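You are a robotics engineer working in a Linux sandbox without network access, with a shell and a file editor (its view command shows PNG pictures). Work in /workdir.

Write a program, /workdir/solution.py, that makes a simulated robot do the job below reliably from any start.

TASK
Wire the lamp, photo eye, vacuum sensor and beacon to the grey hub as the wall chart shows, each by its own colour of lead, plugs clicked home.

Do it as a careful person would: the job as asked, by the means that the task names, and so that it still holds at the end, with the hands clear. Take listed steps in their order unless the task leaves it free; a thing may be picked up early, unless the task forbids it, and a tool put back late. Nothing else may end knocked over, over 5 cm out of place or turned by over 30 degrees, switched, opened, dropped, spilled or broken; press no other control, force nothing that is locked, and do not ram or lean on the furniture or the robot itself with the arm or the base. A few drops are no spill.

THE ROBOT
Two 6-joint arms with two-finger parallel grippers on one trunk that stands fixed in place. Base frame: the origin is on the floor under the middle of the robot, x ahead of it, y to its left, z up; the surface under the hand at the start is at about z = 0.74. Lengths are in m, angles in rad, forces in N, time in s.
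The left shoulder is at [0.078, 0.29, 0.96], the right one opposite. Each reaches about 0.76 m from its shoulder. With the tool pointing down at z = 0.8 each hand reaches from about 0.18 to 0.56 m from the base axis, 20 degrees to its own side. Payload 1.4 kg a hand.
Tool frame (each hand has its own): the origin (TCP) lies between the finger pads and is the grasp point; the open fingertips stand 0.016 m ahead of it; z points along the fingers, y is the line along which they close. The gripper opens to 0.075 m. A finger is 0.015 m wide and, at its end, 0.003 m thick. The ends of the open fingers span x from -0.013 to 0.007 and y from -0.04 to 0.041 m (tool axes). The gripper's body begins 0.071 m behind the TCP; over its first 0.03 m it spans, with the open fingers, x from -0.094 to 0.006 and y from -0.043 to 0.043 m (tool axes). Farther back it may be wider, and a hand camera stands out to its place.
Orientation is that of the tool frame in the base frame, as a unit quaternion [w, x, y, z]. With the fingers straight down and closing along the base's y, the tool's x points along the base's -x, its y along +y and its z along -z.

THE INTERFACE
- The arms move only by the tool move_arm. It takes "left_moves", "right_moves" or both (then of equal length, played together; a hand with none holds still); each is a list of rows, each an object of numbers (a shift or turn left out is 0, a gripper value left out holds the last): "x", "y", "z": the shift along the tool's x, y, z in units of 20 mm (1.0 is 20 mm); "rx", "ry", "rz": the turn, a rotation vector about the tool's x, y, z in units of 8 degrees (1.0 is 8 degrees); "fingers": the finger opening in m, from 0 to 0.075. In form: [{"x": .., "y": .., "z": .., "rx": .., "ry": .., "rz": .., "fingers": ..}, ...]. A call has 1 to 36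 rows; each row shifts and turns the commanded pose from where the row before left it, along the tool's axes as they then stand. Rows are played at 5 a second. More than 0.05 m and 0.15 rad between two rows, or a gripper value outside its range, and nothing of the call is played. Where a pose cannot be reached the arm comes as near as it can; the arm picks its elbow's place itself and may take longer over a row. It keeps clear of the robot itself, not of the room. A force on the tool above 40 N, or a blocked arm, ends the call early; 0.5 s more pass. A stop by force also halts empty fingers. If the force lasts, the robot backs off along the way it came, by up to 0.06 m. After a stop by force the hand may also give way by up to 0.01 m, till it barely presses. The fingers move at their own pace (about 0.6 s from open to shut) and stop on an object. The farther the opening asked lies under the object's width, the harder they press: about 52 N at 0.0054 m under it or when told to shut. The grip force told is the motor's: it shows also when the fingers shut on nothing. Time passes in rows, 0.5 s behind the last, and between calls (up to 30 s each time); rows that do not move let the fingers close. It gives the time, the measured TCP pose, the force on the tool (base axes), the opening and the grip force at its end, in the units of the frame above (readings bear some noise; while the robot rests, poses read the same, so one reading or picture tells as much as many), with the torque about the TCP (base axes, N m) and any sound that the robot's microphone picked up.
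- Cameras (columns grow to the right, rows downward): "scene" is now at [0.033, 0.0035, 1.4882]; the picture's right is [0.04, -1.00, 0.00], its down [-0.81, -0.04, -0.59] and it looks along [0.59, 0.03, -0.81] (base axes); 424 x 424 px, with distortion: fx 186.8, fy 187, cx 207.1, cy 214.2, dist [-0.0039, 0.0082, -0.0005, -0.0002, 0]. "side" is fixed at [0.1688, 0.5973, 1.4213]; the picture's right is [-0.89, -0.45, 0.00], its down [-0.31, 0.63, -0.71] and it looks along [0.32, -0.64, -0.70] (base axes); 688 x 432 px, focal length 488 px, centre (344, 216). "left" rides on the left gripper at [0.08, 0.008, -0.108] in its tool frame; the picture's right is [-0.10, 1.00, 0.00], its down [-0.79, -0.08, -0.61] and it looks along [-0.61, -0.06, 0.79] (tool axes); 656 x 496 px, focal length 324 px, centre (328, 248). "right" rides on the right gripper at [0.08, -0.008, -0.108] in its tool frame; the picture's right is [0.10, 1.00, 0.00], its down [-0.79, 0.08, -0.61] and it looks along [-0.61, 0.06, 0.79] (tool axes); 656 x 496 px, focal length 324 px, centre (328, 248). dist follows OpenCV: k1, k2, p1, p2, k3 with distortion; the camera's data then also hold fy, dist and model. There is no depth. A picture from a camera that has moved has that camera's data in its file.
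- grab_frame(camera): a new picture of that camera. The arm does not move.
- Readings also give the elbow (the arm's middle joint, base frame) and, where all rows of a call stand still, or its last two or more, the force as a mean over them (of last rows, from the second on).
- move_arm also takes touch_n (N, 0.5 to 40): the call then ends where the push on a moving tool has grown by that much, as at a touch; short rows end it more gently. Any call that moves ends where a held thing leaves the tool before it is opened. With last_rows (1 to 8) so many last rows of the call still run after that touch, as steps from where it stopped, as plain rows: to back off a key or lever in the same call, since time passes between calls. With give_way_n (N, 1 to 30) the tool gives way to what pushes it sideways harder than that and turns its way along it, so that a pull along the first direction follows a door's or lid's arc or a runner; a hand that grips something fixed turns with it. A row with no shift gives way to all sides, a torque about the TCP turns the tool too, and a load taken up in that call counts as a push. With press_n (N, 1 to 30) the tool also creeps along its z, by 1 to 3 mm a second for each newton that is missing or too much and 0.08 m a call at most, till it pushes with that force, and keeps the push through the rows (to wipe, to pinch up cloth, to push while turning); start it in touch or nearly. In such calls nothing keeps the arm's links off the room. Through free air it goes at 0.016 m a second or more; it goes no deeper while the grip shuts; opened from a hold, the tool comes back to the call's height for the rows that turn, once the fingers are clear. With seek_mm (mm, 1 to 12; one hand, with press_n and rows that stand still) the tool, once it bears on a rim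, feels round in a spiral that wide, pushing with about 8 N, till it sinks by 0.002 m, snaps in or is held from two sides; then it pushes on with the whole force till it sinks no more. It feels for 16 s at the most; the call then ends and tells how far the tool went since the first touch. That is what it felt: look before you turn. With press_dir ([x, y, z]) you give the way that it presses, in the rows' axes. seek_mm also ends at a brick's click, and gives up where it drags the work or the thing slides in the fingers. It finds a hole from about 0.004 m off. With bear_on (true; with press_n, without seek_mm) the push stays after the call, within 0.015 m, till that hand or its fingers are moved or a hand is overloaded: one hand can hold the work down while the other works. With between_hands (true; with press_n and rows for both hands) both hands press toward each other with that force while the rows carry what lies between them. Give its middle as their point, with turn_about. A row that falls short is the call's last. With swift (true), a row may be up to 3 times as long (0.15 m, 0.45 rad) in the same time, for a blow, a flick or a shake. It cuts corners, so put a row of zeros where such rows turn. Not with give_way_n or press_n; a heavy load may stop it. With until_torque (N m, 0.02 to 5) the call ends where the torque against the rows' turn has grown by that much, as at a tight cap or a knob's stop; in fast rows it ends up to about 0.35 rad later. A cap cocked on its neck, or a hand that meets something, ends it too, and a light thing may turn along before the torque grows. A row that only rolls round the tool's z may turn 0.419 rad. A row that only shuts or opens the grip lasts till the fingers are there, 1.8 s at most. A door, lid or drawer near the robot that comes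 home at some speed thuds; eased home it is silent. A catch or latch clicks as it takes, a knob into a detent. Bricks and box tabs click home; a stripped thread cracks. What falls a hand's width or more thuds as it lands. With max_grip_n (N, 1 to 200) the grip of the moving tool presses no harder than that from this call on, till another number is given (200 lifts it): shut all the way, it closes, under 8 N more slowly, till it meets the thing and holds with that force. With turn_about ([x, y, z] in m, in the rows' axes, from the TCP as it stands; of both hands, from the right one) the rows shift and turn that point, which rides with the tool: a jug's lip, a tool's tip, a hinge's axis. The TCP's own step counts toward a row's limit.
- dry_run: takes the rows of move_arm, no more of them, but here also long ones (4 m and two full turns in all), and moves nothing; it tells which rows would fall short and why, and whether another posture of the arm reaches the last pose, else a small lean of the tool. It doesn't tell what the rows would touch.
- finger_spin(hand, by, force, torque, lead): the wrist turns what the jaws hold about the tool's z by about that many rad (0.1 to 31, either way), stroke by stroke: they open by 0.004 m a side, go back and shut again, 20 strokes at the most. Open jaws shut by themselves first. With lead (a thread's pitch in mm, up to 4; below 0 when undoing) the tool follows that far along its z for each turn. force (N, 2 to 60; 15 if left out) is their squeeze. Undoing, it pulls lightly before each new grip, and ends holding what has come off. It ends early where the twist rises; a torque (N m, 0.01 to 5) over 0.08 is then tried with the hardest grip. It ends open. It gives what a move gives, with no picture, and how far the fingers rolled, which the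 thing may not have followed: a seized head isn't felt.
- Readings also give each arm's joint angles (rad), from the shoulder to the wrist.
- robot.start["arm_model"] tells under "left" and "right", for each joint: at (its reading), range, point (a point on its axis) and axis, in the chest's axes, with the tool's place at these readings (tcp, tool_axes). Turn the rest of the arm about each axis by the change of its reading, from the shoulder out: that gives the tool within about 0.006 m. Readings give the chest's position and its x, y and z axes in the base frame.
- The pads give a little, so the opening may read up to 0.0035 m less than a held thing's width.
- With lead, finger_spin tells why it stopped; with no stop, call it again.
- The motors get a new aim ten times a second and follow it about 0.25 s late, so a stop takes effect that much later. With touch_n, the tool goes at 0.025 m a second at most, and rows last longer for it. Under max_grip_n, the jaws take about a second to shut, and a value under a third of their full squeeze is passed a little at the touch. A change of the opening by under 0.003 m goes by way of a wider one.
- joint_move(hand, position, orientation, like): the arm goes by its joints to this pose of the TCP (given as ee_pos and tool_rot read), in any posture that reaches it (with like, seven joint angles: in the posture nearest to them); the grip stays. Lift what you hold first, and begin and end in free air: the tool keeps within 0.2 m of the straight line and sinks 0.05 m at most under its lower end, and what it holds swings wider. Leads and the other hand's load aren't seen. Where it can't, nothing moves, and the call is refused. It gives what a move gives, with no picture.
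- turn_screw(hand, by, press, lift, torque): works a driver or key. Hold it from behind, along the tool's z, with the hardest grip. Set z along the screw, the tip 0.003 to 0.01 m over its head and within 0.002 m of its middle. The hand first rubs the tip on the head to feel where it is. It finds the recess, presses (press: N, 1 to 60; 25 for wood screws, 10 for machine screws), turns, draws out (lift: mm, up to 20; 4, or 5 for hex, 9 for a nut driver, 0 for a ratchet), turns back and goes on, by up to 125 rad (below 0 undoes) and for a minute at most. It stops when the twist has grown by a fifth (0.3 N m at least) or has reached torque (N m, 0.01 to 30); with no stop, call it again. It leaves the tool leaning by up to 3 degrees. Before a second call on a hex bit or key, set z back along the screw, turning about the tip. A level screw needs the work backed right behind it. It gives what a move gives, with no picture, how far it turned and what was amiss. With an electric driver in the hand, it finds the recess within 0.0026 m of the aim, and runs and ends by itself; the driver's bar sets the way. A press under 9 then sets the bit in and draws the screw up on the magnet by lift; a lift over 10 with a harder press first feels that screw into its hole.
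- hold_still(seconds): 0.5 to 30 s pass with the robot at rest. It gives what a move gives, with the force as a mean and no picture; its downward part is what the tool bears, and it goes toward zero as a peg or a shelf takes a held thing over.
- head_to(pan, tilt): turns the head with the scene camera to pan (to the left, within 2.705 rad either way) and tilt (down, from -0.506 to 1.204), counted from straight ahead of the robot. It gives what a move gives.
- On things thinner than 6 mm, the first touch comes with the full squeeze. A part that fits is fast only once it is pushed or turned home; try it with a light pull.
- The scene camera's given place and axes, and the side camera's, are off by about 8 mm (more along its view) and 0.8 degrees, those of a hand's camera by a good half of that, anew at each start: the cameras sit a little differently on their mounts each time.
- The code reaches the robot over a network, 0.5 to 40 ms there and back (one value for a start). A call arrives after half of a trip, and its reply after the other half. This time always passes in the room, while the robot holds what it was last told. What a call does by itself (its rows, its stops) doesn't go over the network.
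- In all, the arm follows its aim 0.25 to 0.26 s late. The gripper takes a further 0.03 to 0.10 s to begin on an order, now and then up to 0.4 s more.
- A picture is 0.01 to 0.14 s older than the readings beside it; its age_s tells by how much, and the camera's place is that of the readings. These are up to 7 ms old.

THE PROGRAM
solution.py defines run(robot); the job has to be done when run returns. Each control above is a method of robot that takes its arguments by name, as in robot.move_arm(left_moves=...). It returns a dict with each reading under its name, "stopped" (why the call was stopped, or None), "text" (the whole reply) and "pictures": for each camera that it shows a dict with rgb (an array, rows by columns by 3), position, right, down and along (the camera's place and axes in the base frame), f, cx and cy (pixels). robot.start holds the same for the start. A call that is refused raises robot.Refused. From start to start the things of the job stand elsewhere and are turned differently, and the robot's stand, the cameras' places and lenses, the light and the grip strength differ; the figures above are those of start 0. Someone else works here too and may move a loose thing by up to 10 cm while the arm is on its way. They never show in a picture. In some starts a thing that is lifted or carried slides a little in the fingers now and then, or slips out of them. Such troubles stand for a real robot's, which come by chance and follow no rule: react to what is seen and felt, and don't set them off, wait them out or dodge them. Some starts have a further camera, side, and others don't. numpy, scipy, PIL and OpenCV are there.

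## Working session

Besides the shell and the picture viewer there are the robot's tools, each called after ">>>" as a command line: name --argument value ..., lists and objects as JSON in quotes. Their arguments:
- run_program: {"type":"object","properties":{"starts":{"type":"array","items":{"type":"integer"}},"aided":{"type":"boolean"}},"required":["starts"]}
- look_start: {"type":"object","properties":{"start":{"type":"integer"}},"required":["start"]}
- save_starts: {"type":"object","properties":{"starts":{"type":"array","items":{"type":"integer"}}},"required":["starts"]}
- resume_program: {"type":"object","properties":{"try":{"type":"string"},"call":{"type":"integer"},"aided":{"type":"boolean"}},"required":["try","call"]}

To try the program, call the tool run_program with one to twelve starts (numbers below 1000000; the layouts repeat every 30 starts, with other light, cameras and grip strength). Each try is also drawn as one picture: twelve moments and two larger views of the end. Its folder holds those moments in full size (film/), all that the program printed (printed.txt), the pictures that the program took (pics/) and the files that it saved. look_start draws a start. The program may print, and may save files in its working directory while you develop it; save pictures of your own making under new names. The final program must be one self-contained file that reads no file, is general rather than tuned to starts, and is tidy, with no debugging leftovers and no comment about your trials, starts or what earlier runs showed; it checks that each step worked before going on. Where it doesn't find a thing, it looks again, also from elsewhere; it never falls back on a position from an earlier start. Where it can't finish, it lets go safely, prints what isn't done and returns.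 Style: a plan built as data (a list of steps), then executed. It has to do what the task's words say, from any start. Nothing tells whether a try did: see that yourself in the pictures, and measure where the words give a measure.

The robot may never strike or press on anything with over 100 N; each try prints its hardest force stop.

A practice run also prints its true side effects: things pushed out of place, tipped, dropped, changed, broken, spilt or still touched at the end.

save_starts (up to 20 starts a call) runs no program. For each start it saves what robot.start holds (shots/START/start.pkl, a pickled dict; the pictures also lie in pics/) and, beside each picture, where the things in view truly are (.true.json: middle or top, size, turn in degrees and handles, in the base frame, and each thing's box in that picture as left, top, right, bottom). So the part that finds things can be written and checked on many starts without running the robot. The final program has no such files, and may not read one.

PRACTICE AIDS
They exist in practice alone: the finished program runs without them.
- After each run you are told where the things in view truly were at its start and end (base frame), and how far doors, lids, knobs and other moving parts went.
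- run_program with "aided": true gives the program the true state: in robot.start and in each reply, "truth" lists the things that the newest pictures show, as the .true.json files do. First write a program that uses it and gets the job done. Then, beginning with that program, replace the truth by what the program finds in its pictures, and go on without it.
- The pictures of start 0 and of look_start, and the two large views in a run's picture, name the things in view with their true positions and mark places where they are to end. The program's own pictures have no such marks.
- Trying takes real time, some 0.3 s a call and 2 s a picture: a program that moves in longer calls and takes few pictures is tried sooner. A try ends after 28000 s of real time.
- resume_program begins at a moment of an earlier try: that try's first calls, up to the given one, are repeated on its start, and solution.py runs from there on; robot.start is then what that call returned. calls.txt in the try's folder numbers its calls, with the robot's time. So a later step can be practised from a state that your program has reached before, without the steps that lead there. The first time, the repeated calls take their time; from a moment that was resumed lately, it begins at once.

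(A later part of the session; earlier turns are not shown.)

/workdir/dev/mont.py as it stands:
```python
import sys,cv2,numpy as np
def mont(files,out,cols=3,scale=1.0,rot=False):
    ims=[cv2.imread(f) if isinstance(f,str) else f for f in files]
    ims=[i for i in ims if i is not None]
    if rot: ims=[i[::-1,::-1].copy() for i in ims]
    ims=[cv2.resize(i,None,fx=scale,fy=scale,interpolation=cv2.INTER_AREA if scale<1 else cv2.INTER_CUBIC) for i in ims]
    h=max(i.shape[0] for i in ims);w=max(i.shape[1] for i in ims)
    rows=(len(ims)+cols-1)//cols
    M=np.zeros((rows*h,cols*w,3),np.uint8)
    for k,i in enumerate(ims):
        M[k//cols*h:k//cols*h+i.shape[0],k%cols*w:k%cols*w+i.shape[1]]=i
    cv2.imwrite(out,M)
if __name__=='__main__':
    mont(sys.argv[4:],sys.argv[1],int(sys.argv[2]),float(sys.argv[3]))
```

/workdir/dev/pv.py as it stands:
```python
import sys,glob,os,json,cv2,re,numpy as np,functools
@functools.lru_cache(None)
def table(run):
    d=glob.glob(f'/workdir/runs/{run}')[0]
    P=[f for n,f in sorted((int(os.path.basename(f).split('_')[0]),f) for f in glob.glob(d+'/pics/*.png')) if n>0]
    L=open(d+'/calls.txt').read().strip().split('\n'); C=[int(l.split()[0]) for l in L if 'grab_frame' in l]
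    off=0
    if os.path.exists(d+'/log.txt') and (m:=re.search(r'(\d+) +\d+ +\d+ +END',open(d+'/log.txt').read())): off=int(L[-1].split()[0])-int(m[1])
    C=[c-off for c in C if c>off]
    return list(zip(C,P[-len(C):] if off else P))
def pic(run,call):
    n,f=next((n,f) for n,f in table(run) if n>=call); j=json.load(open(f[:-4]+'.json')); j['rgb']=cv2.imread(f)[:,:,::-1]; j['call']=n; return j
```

```bash
cd /workdir; cat src/e_job.py; cat dev/hook.py; cat dev/lg.sh dev/batch.sh dev/build.sh
```

```text
# ---------------------------------------------------------------- choosing poses

FRONT_GRIP, REAR_GRIP, GRIP_SPACING = 0.0175, -0.002, 0.0195
PICK_OPENING, PINCH_OPENING, TAKE_OPENING, RELEASE_OPENING = 0.027, 0.013, 0.04, 0.03
PUSHES = (11, 20, 27)
# Angles in degrees from the fingers' direction to the plug's, toward the camera, and what each costs.
PASSING_ANGLES = {-105: 0, -90: 0.1, -120: 0.25, 98: 0.3, 111: 0.45, 125: 1.3}
SHIFTING_ANGLES = {-55: 0.4, -70: 0.1, -90: 0, -120: 0.2, 60: 0.4, 90: 0.1, 115: 0.5}
PINCHING_ANGLES = {-70: 0.5, -90: 0, -110: 0.5, 70: 0.5, 90: 0, 110: 0.5}
SEATING_ANGLES = {0: 0, -8: 0.3, 15: 0.3, -15: 0.8, 30: 1.3, -28: 1.7, -40: 2.2}
# A lead keeps the bend that it lay in. Its loop falls toward the wall if the plugs are turned so as to open that bend.
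SPLAYS = {"first": 1.9, "wide": 1.3, "narrow": -1.9}


@dataclass
class TableGrasp:
    """A way to have the fingers round a lying plug."""
    cost: float
    arm: Arm
    plug: Plug
    along: float
    opening: float
    angle: float
    roll: float

    def pose(self):
        yaw = np.arctan2(self.plug.axis[1], self.plug.axis[0])
        R = grasp_axes(heading(yaw), closing_line(yaw, heading(yaw), self.roll + np.pi * (self.angle > 0)), self.angle)
        centre = np.minimum(self.plug.centre, [np.inf, np.inf, TABLE + BODY_RADIUS + 0.001])
        return centre + self.along * heading(yaw) - R @ PAD, R


def spare_room(gaps, balls, centre, growth):
    """The least gap, after an allowance that grows with the distance from the work."""
    return (gaps - growth * np.clip(norm(balls - centre) - 0.02, 0, 0.2)).min(-1)


def closing_line(yaw, axis, roll):
    level = np.cross(UP, heading(yaw))
    return level * np.cos(roll)[..., None] + np.cross(axis, level) * np.sin(roll)[..., None]


def held_angle(plug):
    return np.arctan2(plug.axis[0], plug.axis[2])


def held_along(plug):
    return (PAD - plug.centre) @ plug.axis


def plug_in_hand(colour, angle, along):
    axis = np.array([np.sin(angle), 0, np.cos(angle)])
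    return Plug(colour, PAD - along * axis, axis)


def lifted(p, R):
    back = p - 0.025 * R[..., 2]
    return back + UP * np.maximum(TRAVEL_FLOOR + 0.035 - back[..., 2:], 0.02)


def table_grasp(arm, plug, along, angles, opening=PICK_OPENING):
    """The cheapest grasp at one place along a lying plug."""
    angle, roll = np.radians(grid(list(angles), [0, 8, -8, 16, -16, 24, -24, 32, -32]))
    p, R = TableGrasp(0, arm, plug, along, opening, angle, roll).pose()
    q = arm.joints_for(p, R)
    cost = np.maximum(arm.effort(q), arm.effort(arm.joints_for(lifted(p, R), R))) + 8 * roll ** 2
    cost += np.repeat(list(angles.values()), len(angle) // len(angles))
    balls = arm_balls(arm.hand, q, opening)
    over_table = np.where(BALL_RADII > 0.006, balls[..., 2] - TABLE, 1)
    gaps = [arm.bench.distance(balls) - 0.002, arm.bench.lying_distance(balls, plug.centre), over_table]
    spare = spare_room(np.minimum.reduce(gaps) - BALL_RADII, balls, plug.centre + along * plug.axis, 0.06)
    cost += np.where(spare > -0.0035, 300 * np.maximum(0.003 - spare, 0), np.inf)
    best = cost.argmin()
    return TableGrasp(cost[best], arm, plug, along, opening, angle[best], roll[best])


def clutter(bench, plug, along, opening=PICK_OPENING):
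    """The share of the ground between a plug and the outsides of the open fingers that leads cover."""
    out = np.arange(0.008, opening / 2 + 0.005, 0.001)
    s, across = grid(np.linspace(-0.007, 0.007, 8), np.r_[-out, out])
    points = plug.centre + np.outer(along + s, plug.axis) + np.outer(across, np.cross(UP, plug.axis))
    others = bench.covered(points, [colour for colour in COLOURS if colour != plug.colour])
    return np.mean(others | bench.covered(points, [plug.colour]) & (abs(across) > 0.011))


def splay(hand, q, span):
    """How far the camera, toward which a lead leaves the hand, is turned from the robot's side, away from the other socket."""
    x, base = forward(hand, q)[1][..., 0], SIDE[hand] * q[..., 0]
    return np.sign(span[1]) * (base + (np.arctan2(x[..., 1], x[..., 0]) - base) % (2 * np.pi) - np.pi)


def seating_pose(arm, held, name):
    """The cheapest turn of the hand about the plug in this socket: cost and tool axes."""
    bench, socket = arm.bench, arm.bench.sockets[name]
    upright = Rotation.align_vectors([-UP], [held.axis])[0].as_matrix()
    R = turn(np.outer(np.arange(72) * np.pi / 36, UP)) @ upright
    p = socket + SEATED * UP - R @ held.centre
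    q, above = arm.joints_for(p, R), arm.joints_for(p + 0.06 * UP, R)
    cost = np.maximum(arm.effort(q), arm.effort(above)) - 0.1 * norm(q - arm.joints)
    if bench.cramped:
        span = bench.sockets[bench.partner(name)] - socket
        wanted = SPLAYS["first" if bench.partner(name) not in bench.plugged else "wide" if norm(span) > 0.2 else "narrow"]
        cost += np.interp(abs(splay(arm.hand, q, span) - wanted), [0, 0.35, 0.9, 6], [0, 0.25, 1.8, 5])
    else:
        cost += 0.1 * R[:, 0, 0]
    spare = np.minimum.reduce([spare_room(arm.room(at, RELEASE_OPENING), arm_balls(arm.hand, at, RELEASE_OPENING), socket, 0.06)
                               for at in (q, above)])
    cost += np.where(spare > 0.002, 100 * np.maximum(0.01 - spare, 0), np.inf)
    # A push is an aim far below the hand, and the robot takes no aim that lies in its own body.
    pushing = arm_balls(arm.hand, arm.sprung(arm.readings_at(q), PUSHES[1], held.centre), 0.013)
    cost += np.clip(70 * (BALL_RADII + 0.003 - box_distance(pushing, *PLATFORM)).max(-1), 0, 2)
    return cost.min(), R[cost.argmin()]


def seating_costs(arm, sockets):
    """For each angle at which the arm could hold a plug to seat it in one of the sockets, the cost."""
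    costs = {angle: cost + min(seating_pose(arm, plug_in_hand(None, np.radians(angle), REAR_GRIP), name)[0] + extra
                               for name, extra in sockets.items()) for angle, cost in SEATING_ANGLES.items()}
    return {angle: cost for angle, cost in costs.items() if np.isfinite(cost)}


def passing_costs(arms, sockets):
    """For each giver and angle at which it could hold a plug, the extra cost of getting it seated by the other hand."""
    def misfit(angle, spread):
        return np.inf if angle > 0 and spread < 110 else 0.025 * abs(spread - 108)

    table = []
    for giver in arms:
        seating = seating_costs(giver.other, sockets).items()
        table.append([cost + min((onward + misfit(angle, abs(angle) + other) for other, onward in seating), default=np.inf)
                      for angle, cost in PASSING_ANGLES.items()])
    return {giver: dict(zip(PASSING_ANGLES, costs - np.min(table, initial=10))) for giver, costs in zip(arms, table)}


def with_turning(costs, giver, plug):
    """Plugs are passed on pointing to the giver's side; turning one that way drags its lead about, or even twists it."""
    turning = np.arccos(np.clip(plug.axis @ heading(np.radians(-70 * SIDE[giver.hand])), -1, 1))
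    return {angle: cost + 0.4 * turning + 2 * (angle > 0) * max(turning - 1.3, 0) for angle, cost in costs.items()}


def taking_way(p, R):
    """The taker comes down on the lead from above, then forward along it."""
    return [p - 0.05 * R[..., 2] + 0.05 * UP, p - 0.04 * R[..., 2] + 0.006 * UP, p - 0.022 * R[..., 2], p]


def plan_passing(giver, sockets):
    """The giver's posture, and the taker's place along the plug, angle and line of closing; None if there is no way.

    The giver stays steep, so that the lead cannot come to lie on it.
    """
    bench, taker, held = giver.bench, giver.other, giver.held
    now, angles = held.moved(*giver.pose), seating_costs(taker, sockets)
    along = min(REAR_GRIP, held_along(held) - GRIP_SPACING)
    if not angles or along < -0.009:
        return None
    behind, y, z, yaw, dip = grid([0.02, 0.07, 0.12, 0.17], np.linspace(-0.16, 0.16, 5), [0.89, 0.92, 0.95],
                                  np.radians(np.arange(0, 360, 15)), np.radians([0, 10, 20, 30, 40]))
    place, axis = np.c_[bench.hub[0] + behind, y, z], heading(yaw) * np.cos(dip)[:, None] - np.outer(np.sin(dip), UP)
    rolls = np.radians(np.arange(-45, 46, 15)) + np.pi * (held_angle(held) > 0)
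    R = grasp_axes(axis[:, None], closing_line(yaw[:, None], axis[:, None], rolls), held_angle(held))
    giving = giver.joints_for(place[:, None] - R @ held.centre, R)
    giving_cost = giver.effort(giving) + np.where(R[..., 2, 2] < -0.62, 1.5 * R[..., 2, 2], np.inf)
    giving_cost += (3 * norm((place - now.centre)[:, :2]) + 5 * abs(z - 0.925) + 6 * np.maximum(0.11 - behind, 0)
                    + 0.3 * np.arccos(np.clip(heading(yaw) @ now.axis, -1, 1)))[:, None]
    good = np.isfinite(giving_cost).any(1) & bench.within_reach(held.colour, place, axis)
    place, axis, yaw, giving, giving_cost = (values[good] for values in (place, axis, yaw, giving, giving_cost))
    tilt, angle = np.radians(grid([0, 15, -15, 30, -30, 180, 165, 195, 150, 210], list(angles)))
    R = grasp_axes(axis[:, None], closing_line(yaw[:, None], axis[:, None], tilt), angle)
    way = [taker.joints_for(p, R) for p in taking_way((place + along * axis)[:, None] - R @ PAD, R)]
    taking_cost = np.maximum(taker.effort(way[0]), taker.effort(way[-1])) + 1.5 * R[..., 2, 2] + 1.5 * np.sin(tilt) ** 2
    taking_cost += np.tile(list(angles.values()), len(tilt) // len(angles)) + (1 if bench.cramped else -0.25) * R[..., 2, 0]
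    cost = giving_cost[:, :, None] + taking_cost[:, None]
    choices = np.argwhere(np.isfinite(cost))
    choices = choices[np.argsort(cost[tuple(choices.T)])]
    stages = [(0.013, way[-1], TAKE_OPENING), (0.013, way[-1], 0.013), (RELEASE_OPENING, way[-1], 0.013)]
    for batch in np.array_split(choices[:40000], 100):
        for giver_width, taking, taker_width in stages + [(0.013, q, TAKE_OPENING) for q in way[:-1]]:
            k, g, t = batch.T
            mine, theirs = arm_balls(giver.hand, giving[k, g], giver_width), arm_balls(taker.hand, taking[k, t], taker_width)
            room = np.minimum(bench.distance(mine, True), bench.distance(theirs, True)) - BALL_RADII
            batch = batch[(spare_room(gaps_between(mine, theirs), mine, place[k, None], 0.12) > 0.0025) & (room.min(-1) > 0.012)]
        for k, g, t in batch:
            return giving[k, g], along, angle[t], R[k, t, :, 1]
    return None


def plan_laying(arm, sockets):
    """Where to lay the held plug so that it is easy to pick up for passing on."""
    bench, now = arm.bench, arm.held.moved(*arm.pose)
    givers = passing_costs((arm, arm.other), sockets)
    angle = np.degrees(held_angle(arm.held))
    angles = {np.copysign(np.clip(abs(angle), 58, 125), angle): 0}
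    options = []
    for x, y, yaw in zip(*grid([0.08, 0.12, 0.16], np.linspace(-0.2, 0.2, 9), np.arange(12) * np.pi / 6)):
        plug = Plug(now.colour, np.array([bench.hub[0] + x, y, TABLE + BODY_RADIUS]), heading(yaw))
        grasp = table_grasp(arm, plug, held_along(arm.held), angles)
        if np.isfinite(grasp.cost) and bench.within_reach(plug.colour, plug.centre, plug.axis):
            grasp.cost += 3 * norm(plug.centre - now.centre) + 0.5 * np.arccos(np.clip(plug.axis @ now.axis, -1, 1))
            grasp.cost += 12 * max((now.centre - plug.centre) @ now.axis, 0)
            grasp.cost += crowding(bench, plug.centre + 0.01 * plug.axis, plug.colour)
            strayed = plug.moved([0.02, 0, 0], np.eye(3))
            grasp.cost += min(8, *(table_grasp(giver, strayed, FRONT_GRIP, with_turning(costs, giver, plug)).cost
                                   for giver, costs in givers.items()))
            options.append(grasp)
    return min(options, key=lambda grasp: grasp.cost, default=None)


def plan_swinging(arm, pinch, socket):
    """The cost and the tool poses for turning a pinched lead round its plug, away from the robot."""
    share = np.linspace(0, 1, 13)[:, None, None]
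    first, way, lean = grid(np.r_[-0.4, 0, 0.4, 2.74, 3.14, 3.54], [1, -1], [0, 0.2, -0.2])
    bearing = np.arctan2(*(pinch - socket)[1::-1])
    yaws = share * (way * (-way * bearing % (2 * np.pi)))[:, None] * UP
    swings = turn(yaws.reshape(-1, 3)).reshape(*yaws.shape, 3)
    R = turn(np.outer(lean, [0, 1, 0])) @ swings @ turn(np.outer(first, UP)) @ FINGERS_DOWN
    rise = np.sin(np.pi * share)
    p = socket + swings @ (pinch - socket) * (1 - rise * [0.3, 0.3, 0]) + 0.012 * rise * UP
    q, above = arm.joints_for(p, R), arm.joints_for(p + 0.07 * UP, R)
    free = np.cumprod((np.minimum(arm.margin(q), arm.margin(above)) > 0.07) & (arm.room(q, 0.02).min(-1) > 0), 0)
    cost = 0.2 * abs(np.sin(first)) + abs(lean) - 0.3 * free.sum(0) + 0.1 * norm(q[0] - arm.joints)
    cost = np.where(free[6], cost, np.inf)
    best = cost.argmin()
    return cost[best], arm, list(zip(p[:, best], R[:, best]))[:free[:, best].sum()]


def crowding(bench, place, colour):
    """A cost for the other leads round a place on the table."""
    around = place + np.arange(0.004, 0.04, 0.004)[:, None, None] * CIRCLE
    return 15 * bench.covered(around, [other for other in COLOURS if other != colour]).mean()


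# ======== dev hooks
import sys, time, traceback, functools, pickle
np.set_printoptions(precision=4, suppress=True, linewidth=200)
sys.stdout=open('log.txt','w',buffering=1)
G={'truth':None,'n':0,'t':0,'t0':time.time(),'depth':0}
WR=open('wrench.txt','w',buffering=1)
def L(*a): print('%4d %5.0f %5.0f '%(G['n'],G['t'],time.time()-G['t0'])+'  '*G['depth'],*a)
def mm(v): return np.round(np.asarray(v)*1000,1)
def fmt(a):
    if isinstance(a,Arm): return a.hand
    if isinstance(a,(str,dict)): return str(a)
    if isinstance(a,(float,np.floating)): return '%.3f'%a
    if isinstance(a,np.ndarray) and a.size<7: return str(a.round(3))
    return '.'
def trace(cls,name):
    f=getattr(cls,name)
    def g(self,*a,**k):
        L('>',name,*map(fmt,a)); G['depth']+=1
        try: return f(self,*a,**k)
        finally: G['depth']-=1
    setattr(cls,name,g)
for n in 'find_row calibrate pick put_down pass_over seat let_go connect search drag inspect read_chart recover press_again tidy swing_away'.split():
    if hasattr(Wiring,n): trace(Wiring,n)
def after(obj,name,cb):
    isd=isinstance(obj,dict); f=obj[name] if isd else getattr(obj,name)
    def g(*a,**k):
        r=f(*a,**k); cb(r,*a,**k); return r
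    if isd: obj[name]=g
    else: setattr(obj,name,g)
def terr(plug):
    T=[t for t in G['truth'] or [] if t['name']==plug.colour+' plug']
    if not T: return ''
    c=plug.centre+0.003*plug.axis; t=min(T,key=lambda t:norm(c-t['centre']))
    return 'err %s tilt %.0f/%s'%(mm(c-t['centre']).round(),np.degrees(np.arccos(-plug.axis[2])),t.get('tilt'))
def draw(view,plug,tag,ok=True):
    im=view.rgb.copy(); u=view.project(plug.centre).round().astype(int); o=np.clip(u-70,0,[656-140,496-140]); im=cv2.resize(im[o[1]:o[1]+140,o[0]:o[0]+140],None,fx=3,fy=3,interpolation=cv2.INTER_CUBIC)
    for a in list(plug_outline(view,plug.centre,plug.axis)[0])+[view.project(plug.centre+PIN_END*plug.axis)]: cv2.circle(im,tuple(np.round((a-o)*3+1).astype(int).tolist()),2,(255,255,255) if ok else (255,0,255),-1)
    cv2.putText(im,'%d %s'%(G['n'],tag),(4,16),0,.5,(255,255,255)); cv2.imwrite('d%04d_%s.jpg'%(G['n'],tag),im[:,:,::-1])
def cb_fit(r,view,start,prior,frame,ps,as_):
    if start is not prior or as_[0]<.2:
        G['fit']=r; draw(view,r[0],'fit',r[1]>.45); L('fit share %.2f'%r[1],'moved',mm(r[0].centre-prior.centre),terr(r[0]),'SLID' if start is prior else '')
        pickle.dump(('fit',G['n'],prior.__dict__,r[0].__dict__,r[1]),PK); PK.flush()
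after(globals(),'fit_plug',cb_fit)
PK=open('views.pkl','wb')
def cb_look(v,a,learn=False): pickle.dump(('view',G['n'],a.hand,v.place,v.axes,v.tool,a.width,G['truth'],a.calibration.state,dict(a.bench.plugged)),PK); PK.flush()
after(Arm,'look',cb_look)
after(globals(),'fit_mount',lambda r,h,s:L('mount',mm(r[0][0]-nominal_mount(h)[0]),'share %.2f'%r[1]))
after(Arm,'check_held',lambda r,arm,v:L('held',arm.hand,'a %.1f s %.1f off %.1f w %.1f'%(np.degrees(held_angle(arm.held)),1000*(PAD-arm.held.centre)@arm.held.axis,1000*np.cross(arm.held.axis,PAD-arm.held.centre)[1],arm.width*1000)))
def cb_ly(r,s,v):
    if G.get('col'): L('seen',''.join(p.colour[0] for p in r),*['%s yaw %.0f %s'%(p.centre.round(3),np.degrees(np.arctan2(p.axis[1],p.axis[0])),terr(p)) for p in r if p.colour==G['col']])
after(Bench,'note',cb_ly)
_hov=Wiring.hover
def hov(g): L('grasp',g.arm.hand,'cost %.1f s %.1f open %.0f a %.0f roll %.0f'%(g.cost,g.along*1000,g.opening*1000,np.degrees(g.angle),np.degrees(g.roll)),g.plug.centre.round(3)); _hov(g)
Wiring.hover=staticmethod(hov)
after(Wiring,'read_chart',lambda r,s:L('chart',s.bench.chart))
_adv=Wiring.advance
def adv(s,c,*a): G['col']=c; return _adv(s,c,*a)
Wiring.advance=adv
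after(Arm,'exert',lambda r,a,f,p:L('exert','%.1f'%(0-f),'F',a.force.round(1),'pin',mm(a.pose[0]+a.pose[1]@p-min(a.bench.sockets.values(),key=lambda s:norm(s-a.pose[0]))),'tilt %.1f'%np.degrees(np.arccos(-(a.pose[1]@a.held.axis)[2]))))
after(Arm,'grip',lambda r,a,w:L('grip',a.hand,'w %.1f'%(a.width*1000),'F',a.force.round(1),'at',a.pose[0].round(3),'z',a.pose[1][:,2].round(2)) if w==0 else 0)
_anc=Arm.anchor
def anc(a):
    if a.astray: lag=a.lag; p=a.reading()[0]; _anc(a); L('anchor',a.hand,'lag',mm(lag),'moved',mm(a.reading()[0]-p),'REFUSED' if a.astray else '')
Arm.anchor=anc
after(Arm,'rub',lambda r,a,p,R,x,c:L('rub','F',a.force.round(1),'pin',mm(a.pose[0]+a.pose[1]@c+PIN_LENGTH*UP-min(a.bench.sockets.values(),key=lambda s:norm(s-a.pose[0])))))
def cb_cal(r,s,h):
    c=s.bench.calibration; x=c.state[c.PART[h]]; L('cal',np.degrees(x[:6]).round(1),np.degrees(x[7:12]).round(2),mm(x[12:15]),np.degrees(x[15:]).round(2),'hub',s.bench.hub,[len(x[3])//2 for x in c.sightings])
after(Wiring,'calibrate',cb_cal)
def endaim(a,rows):
    p,R=a.aim
    for r in rows: p=p+R@np.array([r[c] for c in 'xyz'])*.02; R=R@turn(np.array([r['r'+c] for c in 'xyz'])*np.radians(8))
    return p,R
CAP=1200
_set=Arm.settle; FR=FRICTION.copy(); ST=open('settle.txt','w',buffering=1)
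def settle(a,p,R,tol,way,slack,steps=6):
    n=G['n']; m0=p-a.pose[0]; _set(a,p,R,tol,way,slack,steps); m=p-a.pose[0]
    print(n,G['n']-n,tol*1000+(steps%6)*10,mm(norm(m0)),mm(norm(m-way*(m@way))),mm(m@way),file=ST)
Arm.settle=settle
class Spy:
    def __init__(s,r): s.r=r; s.start=r.start; s.Refused=r.Refused
    def __getattr__(s,n):
        def f(**k):
            if G['n']>=CAP or time.time()-G['t0']>2700: raise KeyboardInterrupt
            r=getattr(s.r,n)(**k); G['n']+=1; G['t']=r.get('time',G['t'])
            if n=='grab_frame': G['truth']=r.get('truth')
            else:
                x=[l for l in r['text'].split('\n') if not l.startswith(('left_','right_','left joints','right joints','time','chest','head','stops so','hardest press'))]
                if x: L('TEXT',x)
                for a in G['job'].arms:
                    if a.hand+'_moves' in k: print(G['n'],SIDE[a.hand],*r[a.hand+'_joint angles'],*inverse(a.hand,*endaim(a,k[a.hand+'_moves'])).round(4),*r.get(a.hand+'_mean force',r[a.hand+'_force']),*r[a.hand+'_wrist_torque'],r[a.hand+'_width'],file=WR)
            return r
        return f
after(Wiring,'__init__',lambda r,s,robot:G.update(job=s))
_run=run
def run(robot):
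    try: _run(Spy(robot))
    except BaseException: traceback.print_exc(file=sys.stdout)
    L('END',G['job'].missing(),G['job'].bench.plugged); cb_cal(0,G['job'],'left'); cb_cal(0,G['job'],'right'); L(mm(np.array(list(G['job'].bench.sockets.values()))-G['job'].bench.hub).T)
after(Wiring,'loops_on_robot',lambda r,s:L('on robot',*[(c,mm(p).round()) for c,p in r]))
after(Arm,'draw',lambda r,a,pl,w=None:L('draw',mm(a.aim[0]-a.reading()[0]),a.hand,r,'of',len(pl),'at',a.pose[0].round(3),'x',a.pose[1][:,0].round(2),'F',a.force.round(1)))
def side():
    if 'side' in G['job'].arms[0].robot.start['pictures'] or G.get('side'):
        try: G['job'].arms[0].robot.grab_frame(camera='side')
        except Exception: pass
SIDEPICS=False
after(Wiring,'seat',lambda *a: SIDEPICS and side())
#!/bin/bash
awk -v a=$2 -v b=$3 '$1+0>=a && $1+0<=b {$2="";$3="";print}' /workdir/runs/$1/log.txt | grep -v "stops so far\|exert 0.0\|> search\|> let_go\|> recover" | cut -c1-${4:-130}
#!/bin/bash
cd /workdir; cat > /tmp/saved.py <<EOT
LAUNCH=$(date +%s)
_run2=run
def run(robot):
    L('clock',round(time.time()-LAUNCH))
    if not 3300<time.time()-LAUNCH<40000: _run2(robot)
EOT
dev/build.sh dev/hook.py /tmp/saved.py; python3 dev/names.py; date
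#!/bin/bash
cd /workdir; cat src/[a-y]_*.py > dev/sol.py
if [ "$1" = final ]; then cp dev/sol.py solution.py; elif [ -n "$1" ]; then cat dev/sol.py "$@" > solution.py; fi
```

```bash
cd /workdir; cat src/a_core.py src/c_world.py
```

```text
"""Wire the lamp, photo eye, vacuum sensor and beacon to the hub as the wall chart shows.

The plugs lie flat and the sockets face up. So one hand picks a plug up by its front end,
the other takes it from behind and pushes it into its socket until it clicks.
"""
import itertools
import re
from contextlib import suppress
from dataclasses import dataclass, field

import cv2
import numpy as np
from scipy import ndimage
from scipy.spatial.transform import Rotation

UP = np.array([0.0, 0.0, 1.0])
TABLE = 0.74
COLOURS = ("red", "yellow", "green", "blue")

# A plug is measured along its axis from the middle of its coloured body toward the pin.
BODY_RADIUS, BODY_HALF, PIN_END, PIN_LENGTH = 0.0069, 0.0112, 0.0288, 0.008
SEATED, PLUG_TOP = PIN_END - PIN_LENGTH, 0.048 * UP
RING_RADIUS = 0.0085


class Setback(Exception):
    """A step did not work out and may be tried again."""


class OutOfReach(Setback):
    """The arm has gone only as far as it can."""


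# ---------------------------------------------------------------- geometry

def norm(v):
    return np.linalg.norm(v, axis=-1)


def unit(v):
    return v / np.maximum(norm(v), 1e-12)[..., None]


def dot(a, b):
    return (a * b).sum(-1)


def turn(vector):
    return Rotation.from_rotvec(vector).as_matrix()


def rotvec(matrix):
    return Rotation.from_matrix(matrix).as_rotvec()


def apply(R, v):
    return (R @ np.asarray(v)[..., None])[..., 0]


def heading(angle):
    return np.stack([np.cos(angle), np.sin(angle), 0 * angle], -1)


def grid(*axes):
    return [a.ravel() for a in np.meshgrid(*axes, indexing="ij")]


def thinned(points, spacing):
    return points[np.unique(np.round(points[:, :2] / spacing), axis=0, return_index=True)[1]]


def segment_distance(points, a, b):
    along = np.clip(dot(points - a, b - a) / dot(b - a, b - a), 0, 1)
    return norm(points - a - along[..., None] * (b - a))


def box_distance(points, low, high):
    out = np.maximum(np.subtract(low, points), points - high)
    return norm(np.maximum(out, 0)) + np.minimum(out.max(-1), 0)


# ---------------------------------------------------------------- kinematics

SIDE = {"left": -1, "right": 1}
JOINT_LOW = np.array([-2.583, -1.536, 0.30, -1.536, 0.035, -2.059])
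JOINT_HIGH = np.array([3.019, 2.059, 3.054, 1.536, 3.107, 2.059])
UPPER_ARM, FOREARM, WRIST_LINK = 0.264, 0.2523, 0.0739
ELBOW_ZERO, WRIST_ZERO = 1.811, 0.2404
WRIST = np.array([-0.0443, 0.0, -0.1664])
PAD = np.array([-0.0005, 0.0, 0.0105])
OPEN = 0.075
FINGERS_DOWN = np.diag([-1.0, 1.0, -1.0])


def arm_base(hand):
    return np.array([0.06, -0.3 * SIDE[hand], 0.96])


def inverse(hand, p, R):
    """Joint angles for tool poses."""
    side = SIDE[hand]
    wrist = p + R @ WRIST - arm_base(hand)
    azimuth = np.arctan2(wrist[..., 1], wrist[..., 0])
    out, x, z = heading(azimuth), R[..., 0], R[..., 2]
    pitch = np.arctan2(-z[..., 2], dot(z, out))
    swing = np.arcsin(np.clip(dot(z, np.cross(UP, out)), -1, 1))
    r = dot(wrist, out) - 0.02 - WRIST_LINK * np.cos(pitch)
    h = wrist[..., 2] + WRIST_LINK * np.sin(pitch)
    d, rise = np.hypot(r, h), np.arctan2(h, r)
    upper, lower = (np.arccos(np.clip((a * a + d * d - b * b) / (2 * a * d), -1, 1))
                    for a, b in ((UPPER_ARM, FOREARM), (FOREARM, UPPER_ARM)))
    shoulder = np.pi / 2 - rise - upper
    level = -out * np.sin(pitch)[..., None] - UP * np.cos(pitch)[..., None]
    roll = np.arctan2(dot(np.cross(level, x), z), dot(level, x))
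    return np.stack([side * azimuth, shoulder, lower - rise - shoulder + ELBOW_ZERO,
                     pitch - lower + rise - WRIST_ZERO, np.pi / 2 - side * swing, side * roll], -1)


def chain(hand, q):
    """Tool position and axes, and a point on each joint's axis with that axis."""
    side = SIDE[hand]
    out = heading(side * q[..., 0])
    across = np.cross(UP, out)
    _, q2, q3, q4, q5, q6 = np.moveaxis(q[..., None], -2, 0)

    def ray(dip):
        return out * np.cos(dip) - UP * np.sin(dip)

    slope = q2 + q3 - ELBOW_ZERO
    pitch, swing, roll = slope + q4 + WRIST_ZERO, side * (np.pi / 2 - q5), side * q6
    base = arm_base(hand) + 0 * out
    shoulder = base + 0.02 * out
    elbow = shoulder + UPPER_ARM * ray(q2 - np.pi / 2)
    cuff = elbow + FOREARM * ray(slope)
    wrist = cuff + WRIST_LINK * ray(pitch)
    z = ray(pitch) * np.cos(swing) + across * np.sin(swing)
    level = ray(pitch + np.pi / 2)
    x = level * np.cos(roll) + np.cross(z, level) * np.sin(roll)
    R = np.stack([x, np.cross(z, x), z], -1)
    points = np.stack([base, shoulder, elbow, cuff, wrist, wrist], -2)
    axes = np.stack([side * UP + 0 * out, across, across, across, side * level, side * z], -2)
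    return wrist - R @ WRIST, R, points, axes


def forward(hand, q):
    return chain(hand, q)[:2]


def joint_margin(q):
    return np.minimum(q - JOINT_LOW, JOINT_HIGH - q).min(-1)


def gravity_torque(hand, q):
    p, R, points, axes = chain(hand, q)
    _, shoulder, elbow, cuff, wrist, _ = np.moveaxis(points, -2, 0)
    masses = (((shoulder + elbow) / 2, 1.0, 1), (elbow, 0.4, 1), ((elbow + cuff) / 2, 0.7, 2),
              (cuff, 0.3, 2), (wrist, 0.4, 3), (p + R @ [-0.035, 0, -0.1], 0.9, 5))
    return sum(dot(np.cross(place[..., None, :] - points, -9.81 * mass * UP), axes) * (np.arange(6) <= link)
               for place, mass, link in masses)


# Balls (x, y, z, radius in the tool frame) that fill one finger and the rest of the hand.
FINGER_BALLS = np.array([
    [2, 1.3, 13, 3.5], [-4, 1.3, 13, 3.5], [2, 2, 6, 4], [-9, 2, 6, 4], [1, 3, -3, 5], [-16, 3, -2, 5],
    [-1, 4, -14, 7], [-23, 4, -12, 7], [-3, 8, -30, 10], [-20, 8, -30, 10], [-34, 6, -26, 8],
    [-6, 11, -50, 14], [-28, 11, -50, 14], [-48, 9, -42, 11], [-68, 11, -54, 12]]) / 1000
HAND_BALLS = np.array(
    [[x, y, -86, 21] for x in (-78, -44, -10) for y in (-28, 0, 28)]
    + [[-44, 0, -125, 36], [15, 0, -128, 14], [40, 0, -128, 14], [62, 0, -128, 14], [88, 0, -118, 28]]) / 1000
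ARM_RADII = [0.06, 0.05, 0.045, 0.045, 0.045, 0.045, 0.04, 0.04]
BALL_RADII = np.r_[FINGER_BALLS[:, 3], FINGER_BALLS[:, 3], HAND_BALLS[:, 3], ARM_RADII]


def hand_balls(width):
    finger = FINGER_BALLS[:, :3] + [0, width / 2, 0]
    return np.vstack([finger, finger * [1, -1, 1], HAND_BALLS[:, :3]])


def arm_balls(hand, q, width):
    p, R, points, axes = chain(hand, q)
    elbow, cuff, wrist = np.moveaxis(points[..., 2:5, :], -2, 0)
    links = [elbow + (cuff - elbow) * t for t in np.linspace(0, 1, 6)]
    links += [wrist, wrist - 0.045 * SIDE[hand] * axes[..., 4, :]]
    return np.concatenate([p[..., None, :] + hand_balls(width) @ np.swapaxes(R, -1, -2), np.stack(links, -2)], -2)


def gaps_between(mine, theirs):
    """The gap between each ball of one arm and the other arm."""
    squares = dot(mine, mine)[..., None] + dot(theirs, theirs)[..., None, :] - 2 * mine @ np.swapaxes(theirs, -1, -2)
    return (np.sqrt(abs(squares)) - BALL_RADII).min(-1) - BALL_RADII


def grasp_axes(axis, closing, angle):
    """Tool axes that close along `closing`, with `axis` turned by `angle` from z toward x."""
    angle = np.asarray(angle)[..., None]
    third = np.cross(closing, axis)
    z = axis * np.cos(angle) - third * np.sin(angle)
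    return np.stack([np.cross(closing, z), closing + 0 * z, z], -1)


# ---------------------------------------------------------------- the bench

# The bolted row, from the hub's middle: each socket's offset along y and its height over the table.
ROW = {"lamp": (0.3, 0.04), "eye": (0.185, 0.04), "X1": (0.075, 0.0325), "X2": (0.025, 0.0325),
       "X3": (-0.025, 0.0325), "X4": (-0.075, 0.0325), "vacuum": (-0.19, 0.0365), "beacon": (-0.307, 0.0305)}
# How far the housing under a socket reaches to the right and to the left.
HOUSINGS = {"lamp": (0.04, 0.04), "eye": (0.023, 0.023), "X2": (0.126, 0.076), "vacuum": (0.034, 0.034),
            "beacon": (0.086, 0.036)}
TOWER = np.array([-0.012, -0.055, 0.0])
WALL_BEHIND, EDGE_BEFORE = 0.305, 0.07
PLATFORM_EDGE = np.array([0.158, 0.0, 0.85])
PLATFORM = ([-0.3, -0.445, 0.785], PLATFORM_EDGE + [0.005, 0.445, 0.008])
HEAD_POLE = ([-0.1, -0.07, 0.8], [0.08, 0.07, 1.7])
TRAVEL_FLOOR, OVER_LEADS = 0.8, 0.87
LEAD_REACH, LOOP_LENGTH = 0.29, 0.37


class Calibration:
    """Estimates the sockets' places together with each arm's errors from sightings of the rings.

    An arm has six joint offsets, six sags under load, a shift of its tool and a turn of its camera.
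    """

    ARM_MEAN = np.r_[[0] * 9, [0.01] * 3, [0] * 6]
    ARM_SPREAD = np.r_[[0.035] * 6, 1e-5, 0.002, 0.003, 0.01, 0.015, 0.03, [0.0015] * 3, [0.003] * 3]
    JOINT_PLAY, PIXEL_NOISE = 0.0025, 0.4
    PART = {"left": slice(0, 18), "right": slice(18, 36)}

    def __init__(self):
        row = np.array([[0.33, 0.04 + y, TABLE + z] for y, z in ROW.values()])
        swing = np.cross(UP, row - row.mean(0)).ravel()
        self.spread = np.diag(np.r_[self.ARM_SPREAD, self.ARM_SPREAD, [0.002, 0.002, 0.0015] * len(ROW)] ** 2)
        self.spread[36:, 36:] += np.tile(np.diag([0.12, 0.1, 0.001]) ** 2, (len(ROW), len(ROW)))
        self.spread[36:, 36:] += 0.02 ** 2 * np.outer(swing, swing)
        self.prior = np.r_[self.ARM_MEAN, self.ARM_MEAN, row.ravel()]
        self.prior_weight = np.linalg.inv(self.spread)
        self.state = self.prior.copy()
        self.mounts = {hand: nominal_mount(hand) for hand in SIDE}
        self.sightings = []

    @property
    def sockets(self):
        return dict(zip(ROW, self.state[36:].reshape(-1, 3)))

    def joint_error(self, hand, q):
        errors = self.state[self.PART[hand]]
        return errors[:6] + errors[6:12] * gravity_torque(hand, q)

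    def tool_shift(self, hand):
        return self.state[self.PART[hand]][12:15]

    def poses(self, hand, q, state):
        """The true poses of the tool and its camera at these joint readings."""
        errors = state[..., self.PART[hand]]
        p, R = forward(hand, q + errors[..., :6] + errors[..., 6:12] * gravity_torque(hand, q))
        p, carrier = p + apply(R, errors[..., 12:15]), R @ turn(errors[..., 15:])
        return (p, R), (p + carrier @ self.mounts[hand][0], carrier @ self.mounts[hand][1])

    def predict(self, hand, q, focal):
        """Where the rings show from the picture's middle, how that varies with the state, and its noise."""
        states = self.state + 1e-6 * np.eye(len(self.state) + 1, len(self.state), -1)
        place, axes = self.poses(hand, q, states)[1]
        local = (states[:, 36:].reshape(len(states), -1, 3) - place[:, None]) @ axes
        pixels = (focal * local[..., :2] / np.maximum(local[..., 2:], 0.02)).reshape(len(states), -1)
        J = (pixels[1:] - pixels[0]).T / 1e-6
        play = self.JOINT_PLAY * J[:, self.PART[hand]][:, :6]
        return pixels[0], J, play @ play.T + self.PIXEL_NOISE ** 2 * np.eye(len(J))

    def match(self, hand, q, view):
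        """Tell which ring in the picture is which socket; empty unless one reading is clearly the best."""
        spots = ring_spots(view) - view.middle
        expected, J, noise = self.predict(hand, q, view.focal)
        spread = J @ self.spread @ J.T + noise
        spread += np.diag(2 + 5e-4 * np.diag(spread))

        def surprise(pairs):
            rows = pixel_rows(pairs)
            miss = spots[list(pairs.values())].ravel() - expected[rows]
            return miss @ np.linalg.solve(spread[np.ix_(rows, rows)], miss)

        near = np.flatnonzero(norm(expected.reshape(-1, 2)) < 2 * view.focal)
        options = [pair for pair in itertools.product(near, range(len(spots))) if surprise(dict([pair])) < 16]
        readings = []
        for seed in options:
            pairs = dict([seed])
            while more := [{**pairs, k: j} for k, j in options if k not in pairs and j not in pairs.values()]:
                grown = min(more, key=surprise)
                if surprise(grown) > surprise(pairs) + 14:
                    break
                pairs = grown
            readings.append((12 * len(pairs) - surprise(pairs), pairs))
        merit, best = max(readings, key=lambda reading: reading[0], default=(0, {}))
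        rival = max((other for other, pairs in readings if not pairs.items() & best.items()), default=0)
        return {k: spots[j] for k, j in best.items()} if len(best) >= 3 and merit > rival + 7 else {}

    def add(self, hand, q, focal, rings):
        self.sightings.append((hand, q, focal, pixel_rows(rings), np.ravel(list(rings.values()))))
        for _ in range(4 if len(self.sightings) < 25 else 1):
            weight, pull = self.prior_weight.copy(), self.prior_weight @ (self.prior - self.state)
            for *shot, rows, seen in self.sightings:
                expected, J, noise = self.predict(*shot)
                miss, trust = seen - expected[rows], np.linalg.inv(noise[np.ix_(rows, rows)])
                trust /= np.sqrt(1 + miss @ trust @ miss / (3 * len(rows)))
                weight += J[rows].T @ trust @ J[rows]
                pull += J[rows].T @ trust @ miss
            self.spread = np.linalg.inv(weight)
            self.state = self.state + self.spread @ pull


def pixel_rows(rings):
    return [2 * ring + k for ring in rings for k in (0, 1)]


@dataclass
class Bench:
    """What is known of the bench: the row, the plugs that stand in it, and what was last seen and heard."""
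    calibration: Calibration = field(default_factory=Calibration)
    chart: dict = field(default_factory=dict)
    plugged: dict = field(default_factory=dict)
    lying: list = field(default_factory=list)
    views: list = field(default_factory=list)
    heard: set = field(default_factory=set)

    @property
    def sockets(self):
        return self.calibration.sockets

    @property
    def hub(self):
        return (self.sockets["X2"] + self.sockets["X3"]) / 2

    @property
    def standoff(self):
        """How far the row is from the robot's platform."""
        return self.hub[0] - PLATFORM_EDGE[0]

    @property
    def cramped(self):
        """Whether a loop of lead that falls toward the robot can come to rest on it."""
        return self.standoff < LOOP_LENGTH / 2

    def partner(self, name):
        """The socket that this one is to be wired to."""
        return next(end for ends in self.chart.values() if name in ends for end in ends if end != name)

    def housing_distance(self, points, names=HOUSINGS):
        return np.minimum.reduce([box_distance(points - self.sockets[name], [-0.047, -HOUSINGS[name][0], -0.1],
                                               [0.023, HOUSINGS[name][1], 0]) for name in names])

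    def tower_distance(self, points):
        foot = self.sockets["beacon"] + TOWER
        return segment_distance(points, foot, foot + 0.065 * UP) - 0.018

    def plugged_distance(self, points, height=0.04):
        gaps = [segment_distance(points, self.sockets[name], self.sockets[name] + height * UP) for name in self.plugged]
        return np.minimum.reduce(gaps + [np.ones(points.shape[:-1])]) - BODY_RADIUS

    def distance(self, points, travelling=False):
        """How far points are from all that is fixed, the table aside. Travel also keeps over the leads."""
        gaps = [box_distance(points, *PLATFORM), box_distance(points, *HEAD_POLE)]
        gaps += [segment_distance(points - arm_base(hand), -0.11 * UP, 0.03 * UP) - 0.064 for hand in SIDE]
        if not self.calibration.sightings:
            return np.minimum.reduce(gaps + [points[..., 2] - 0.85, 0.51 - points[..., 0], 0.46 - points[..., 1]])
        gaps += [self.hub[0] + WALL_BEHIND - points[..., 0], self.hub[1] + 0.52 - points[..., 1],
                 self.tower_distance(points)]
        if travelling:
            return np.minimum.reduce(gaps + [points[..., 2] - TRAVEL_FLOOR, self.plugged_distance(points, 0.05) - 0.023])
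        return np.minimum.reduce(gaps + [self.housing_distance(points), self.plugged_distance(points)])

    def in_the_open(self, view, places):
        """Whether places are on the table, with nothing coloured that is fixed between them and the camera."""
        sight = places[:, None] + unit(view.place - places)[:, None] * np.arange(-0.01, 0.2, 0.005)[:, None]
        gaps = [self.housing_distance(sight, ("lamp", "eye", "vacuum")) + 0.003,
                self.tower_distance(sight), self.plugged_distance(sight) - 0.003]
        on_table = box_distance((places - self.hub)[:, :2], [-EDGE_BEFORE, -0.58], [WALL_BEHIND + 0.01, 0.47]) < 0
        return on_table & (np.minimum.reduce(gaps).min(1) > 0)

    def plug_places(self, view, colour):
        places = thick_places(view, colour)
        return places[self.in_the_open(view, places)]

    def note(self, view):
        """Bring what is known of the loose plugs up to date, and give those that this view shows."""
        self.views = self.views[-11:] + [view]
        seen = [plug for colour in COLOURS for plug in find_lying(view, colour, self.plug_places(view, colour))]
        kept = [old for old in self.lying if all(norm(old.centre - new.centre) > 0.012 for new in seen)
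                and self.covered(old.centre + 0.004 * CIRCLE, [old.colour]).any()]
        self.lying = []
        for colour in COLOURS:
            loose = 2 - list(self.plugged.values()).count(colour)
            self.lying += [plug for plug in seen + kept if plug.colour == colour][:loose]
        return seen

    def covered(self, points, colours=COLOURS):
        """Whether a lead lay at each of these points when it was last in sight."""
        answer = np.zeros(points.shape[:-1], bool)
        for view in self.views:
            pixels = view.project(points)
            shown = (sample(view.free, pixels, 0) > 0) & (unit(view.place - points)[..., 2] > 0.5)
            answer = np.where(shown, sum(sample(view.mask[colour], pixels, 0) for colour in colours) > 0, answer)
        return answer

    def lying_distance(self, points, apart_from):
        """How far points are from the loose plugs, save the one at the given place."""
        gaps = [segment_distance(points, plug.centre - 0.009 * plug.axis, plug.centre + 0.02 * plug.axis)
                for plug in self.lying if norm(plug.centre - apart_from) > 0.006]
        return np.minimum.reduce(gaps + [np.ones(points.shape[:-1])]) - BODY_RADIUS

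    def within_reach(self, colour, centres, axes):
        """Whether the lead is long enough for its loose plug to be at these poses."""
        fixed = [self.sockets[name] + 0.08 * UP for name, lead in self.plugged.items() if lead == colour]
        return norm(centres - 0.06 * axes - fixed[0]) < LEAD_REACH if fixed else np.ones(centres.shape[:-1], bool)
```

```bash
cd /workdir; ls runs | tail -14; dev/lg.sh 037_start51 170 300 150
```

```text
036_start77
036_start91
037_start32
037_start33
037_start37
037_start45
037_start49
037_start51
037_start53
037_start56
037_start64
037_start71
037_start77
037_start91
172   grip left w 13.3 F [-1.8 1. 3.4] at [0.326 0.01 0.755] z [ 0.05 -0.13 -0.99]
174   fit share 0.88 moved [ 0.5 -0.7 0.9]
174   held left a 98.7 s 17.6 off 0.5 w 13.3
174   > pass_over left [ 0.509 0.314 1.853 0.469 0.856 -0.869] -0.002 0.524 [-1. 0. 0.]
176   fit share 0.62 moved [0. 0.1 1.4]
176   fit share 0.75 moved [-0.1 0.3 -0.2] SLID
176   held left a 98.7 s 17.5 off 0.3 w 13.3
180   fit share 0.76 moved [ 0.1 5.5 -1.6]
182   fit share 0.72 moved [ 0.5 2. -2.1]
184   fit share 0.82 moved [ 1.5 6. -0.5]
191   grip right w 24.5 F [ 1. 0.6 -0.3] at [ 0.388 -0.005 0.92 ] z [-0.01 0.99 -0.16]
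196   grip right w 12.9 F [ 0.3 0.4 -0.2] at [ 0.388 -0.01 0.923] z [-0.01 0.99 -0.16]
199   > seat right X1 .
203   fit share 0.96 moved [ 0.6 -2.2 0.5]
203   held right a 30.2 s -4.5 off -2.4 w 12.9
205   fit share 1.00 moved [ 0.4 -1.7 0.3]
205   held right a 30.2 s -4.8 off -1.9 w 12.9
209   exert -11.0 F [-0.7 -1. 9.4] pin [-1.1 -0.4 1. ] tilt 0.1
210   TEXT ['heard: snap']
210   exert -20.0 F [ 0.4 -1. 20.8] pin [-2. -1.4 -5. ] tilt 0.3
214   > pick yellow {'eye': 5}
215   anchor right lag 8.2 moved [-0.4 0.2 -0.3]
217   seen yggb [0.423 0.082 0.741] yaw 62
217   grasp left cost 1.7 s 17.5 open 27 a -90 roll 0 [0.423 0.082 0.741]
221   fit share 1.00 moved [ 0.8 -2.4 0.6]
225   grip left w 12.6 F [ 0.6 -0.1 0.6] at [0.432 0.094 0.754] z [-0. 0. -1.]
227   fit share 1.00 moved [-0.5 -0.7 0.7]
227   held left a -89.3 s 18.3 off -1.7 w 12.9
227   > pass_over left [0.146 0.648 1.497 0.976 0.846 1.298] -0.002 0.524 [-0.866 0.5 0. ]
229   fit share 1.00 moved [-0.4 -0.1 1.1]
229   held left a -89.2 s 18.4 off -1.7 w 12.9
233   fit share 0.79 moved [-1.4 -2. -2. ]
241   grip right w 16.4 F [ 0.9 0.8 -0.2] at [0.43 0.068 0.923] z [ 0.5 0.85 -0.16]
245   grip right w 13.3 F [1.8 1.2 0. ] at [0.428 0.064 0.924] z [ 0.5 0.85 -0.17]
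248   > seat right eye .
252   fit share 0.96 moved [-0.8 2. -1.5]
252   held right a 30.1 s -5.4 off 1.3 w 12.9
254   fit share 1.00 moved [-1. 2.4 -1.9]
254   held right a 30.1 s -5.7 off 1.8 w 12.9
262   exert -11.0 F [-0.3 -0.4 9.8] pin [ 0. -2. 2.] tilt 0.3
263   TEXT ['heard: snap']
263   exert -20.0 F [ 0.8 -1.3 20.7] pin [-2.8 -2.9 -4.8] tilt 0.8
267   TEXT ['heard: pop']
267   > inspect
268   anchor right lag 12.8 moved [-1.1 1. 0.3]
269   TEXT ['heard: pop']
274   > connect blue X4 vacuum
274   > pick blue {'vacuum': 0, 'X4': 5}
276   seen ybb [ 0.398 -0.064 0.745] yaw 77 [ 0.438 -0.074 0.744] yaw 77
279   fit share 1.00 moved [ 0.2 -1.1 -0.5]
279   grasp left cost 0.8 s 17.5 open 27 a 111 roll 0 [ 0.398 -0.065 0.745]
282   fit share 0.88 moved [ 0.7 1.3 -0.7]
288   grip left w 12.9 F [-1.2 1.8 3.1] at [ 0.4 -0.043 0.754] z [-0.09 -0.35 -0.93]
290   fit share 0.75 moved [ 0.1 -1.7 1.3]
290   fit share 0.75 moved [ 0.2 -0.3 -0.5] SLID
290   held left a 113.4 s 17.6 off -1.5 w 12.9
290   > pass_over left [ 0.666 0.621 1.326 0.838 0.887 -1.038] -0.002 0.262 [-0.966 0.259 0. ]
292   fit share 0.69 moved [ 0.2 -0.9 2.2]
292   fit share 0.69 moved [ 0.2 -0.4 -0.3] SLID
292   held left a 113.5 s 17.5 off -1.9 w 12.9
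296   fit share 0.56 moved [-3.3 -6.9 -6.1]
298   fit share 0.59 moved [-1.1 5. -1.3]
300   fit share 0.54 moved [ 0.8 4.9 -0.3]
```

```bash
cd /workdir; sed -n 262,275p runs/037_start51/calls.txt | cut -c1-200; ls runs/037_start51/ | grep -v "^d0" ; ls runs/037_start51/film; cd dev; cat show.py | head -40; python3 show.py 037_start51 2 1 252 254 271 273
```

```text
262 363.7 s move_arm
263 366.4 s move_arm
264 370.5 s move_arm
265 371.9 s move_arm
266 373.2 s move_arm
267 374.3 s move_arm
268 375.1 s joint_move
269 379.0 s move_arm
270 381.8 s move_arm
271 381.8 s grab_frame
272 384.4 s move_arm
273 387.0 s move_arm
274 387.0 s grab_frame
275 392.4 s move_arm
calls.txt
d1051_fit.jpg
d1054_fit.jpg
d1063_fit.jpg
d1072_fit.jpg
d1075_fit.jpg
d1081_fit.jpg
d1091_fit.jpg
d1094_fit.jpg
d1102_fit.jpg
film
film.png
log.txt
pics
printed.txt
settle.txt
solution.py
views.pkl
wrench.txt
00_0s.png
01_51s.png
02_104s.png
03_154s.png
04_240s.png
05_372s.png
06_572s.png
07_743s.png
08_918s.png
09_1074s.png
10_1341s.png
11_1645s.png
import sys,glob,cv2,os
sys.path.insert(0,'/workdir/dev')
from mont import mont
# show.py RUN cols scale call...   (dNN = debug crop, fNN = film frame, sNN = saved side picture)
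d=glob.glob(f'/workdir/runs/{sys.argv[1]}')[0]; ims=[]
from pv import table
C,P=zip(*table(sys.argv[1]))
for a in sys.argv[4:]:
    if a[0]=='d': f=next(f for f in sorted(glob.glob(d+'/d[0-9]*')) if int(os.path.basename(f)[1:5])>=int(a[1:])); t=''
    elif a[0]=='f': f=sorted(glob.glob(d+'/film/*'))[int(a[1:])]; t=os.path.basename(f)
    elif a[0] in 'sc': n,f=next((n,f) for n,f in zip(C,P) if n>=int(a[1:]) and {'s':'side','c':'scene'}[a[0]] in f); t='%d'%n
    else: n,f=next((n,f) for n,f in zip(C,P) if n>=int(a)); t='%d %s'%(n,f.split('_')[-1][:-4])
    im=cv2.imread(f); cv2.putText(im,t,(5,22),0,.7,(255,0,255),2); ims.append(im)
mont(ims,'/tmp/m.png',int(sys.argv[2]),float(sys.argv[3]))
```

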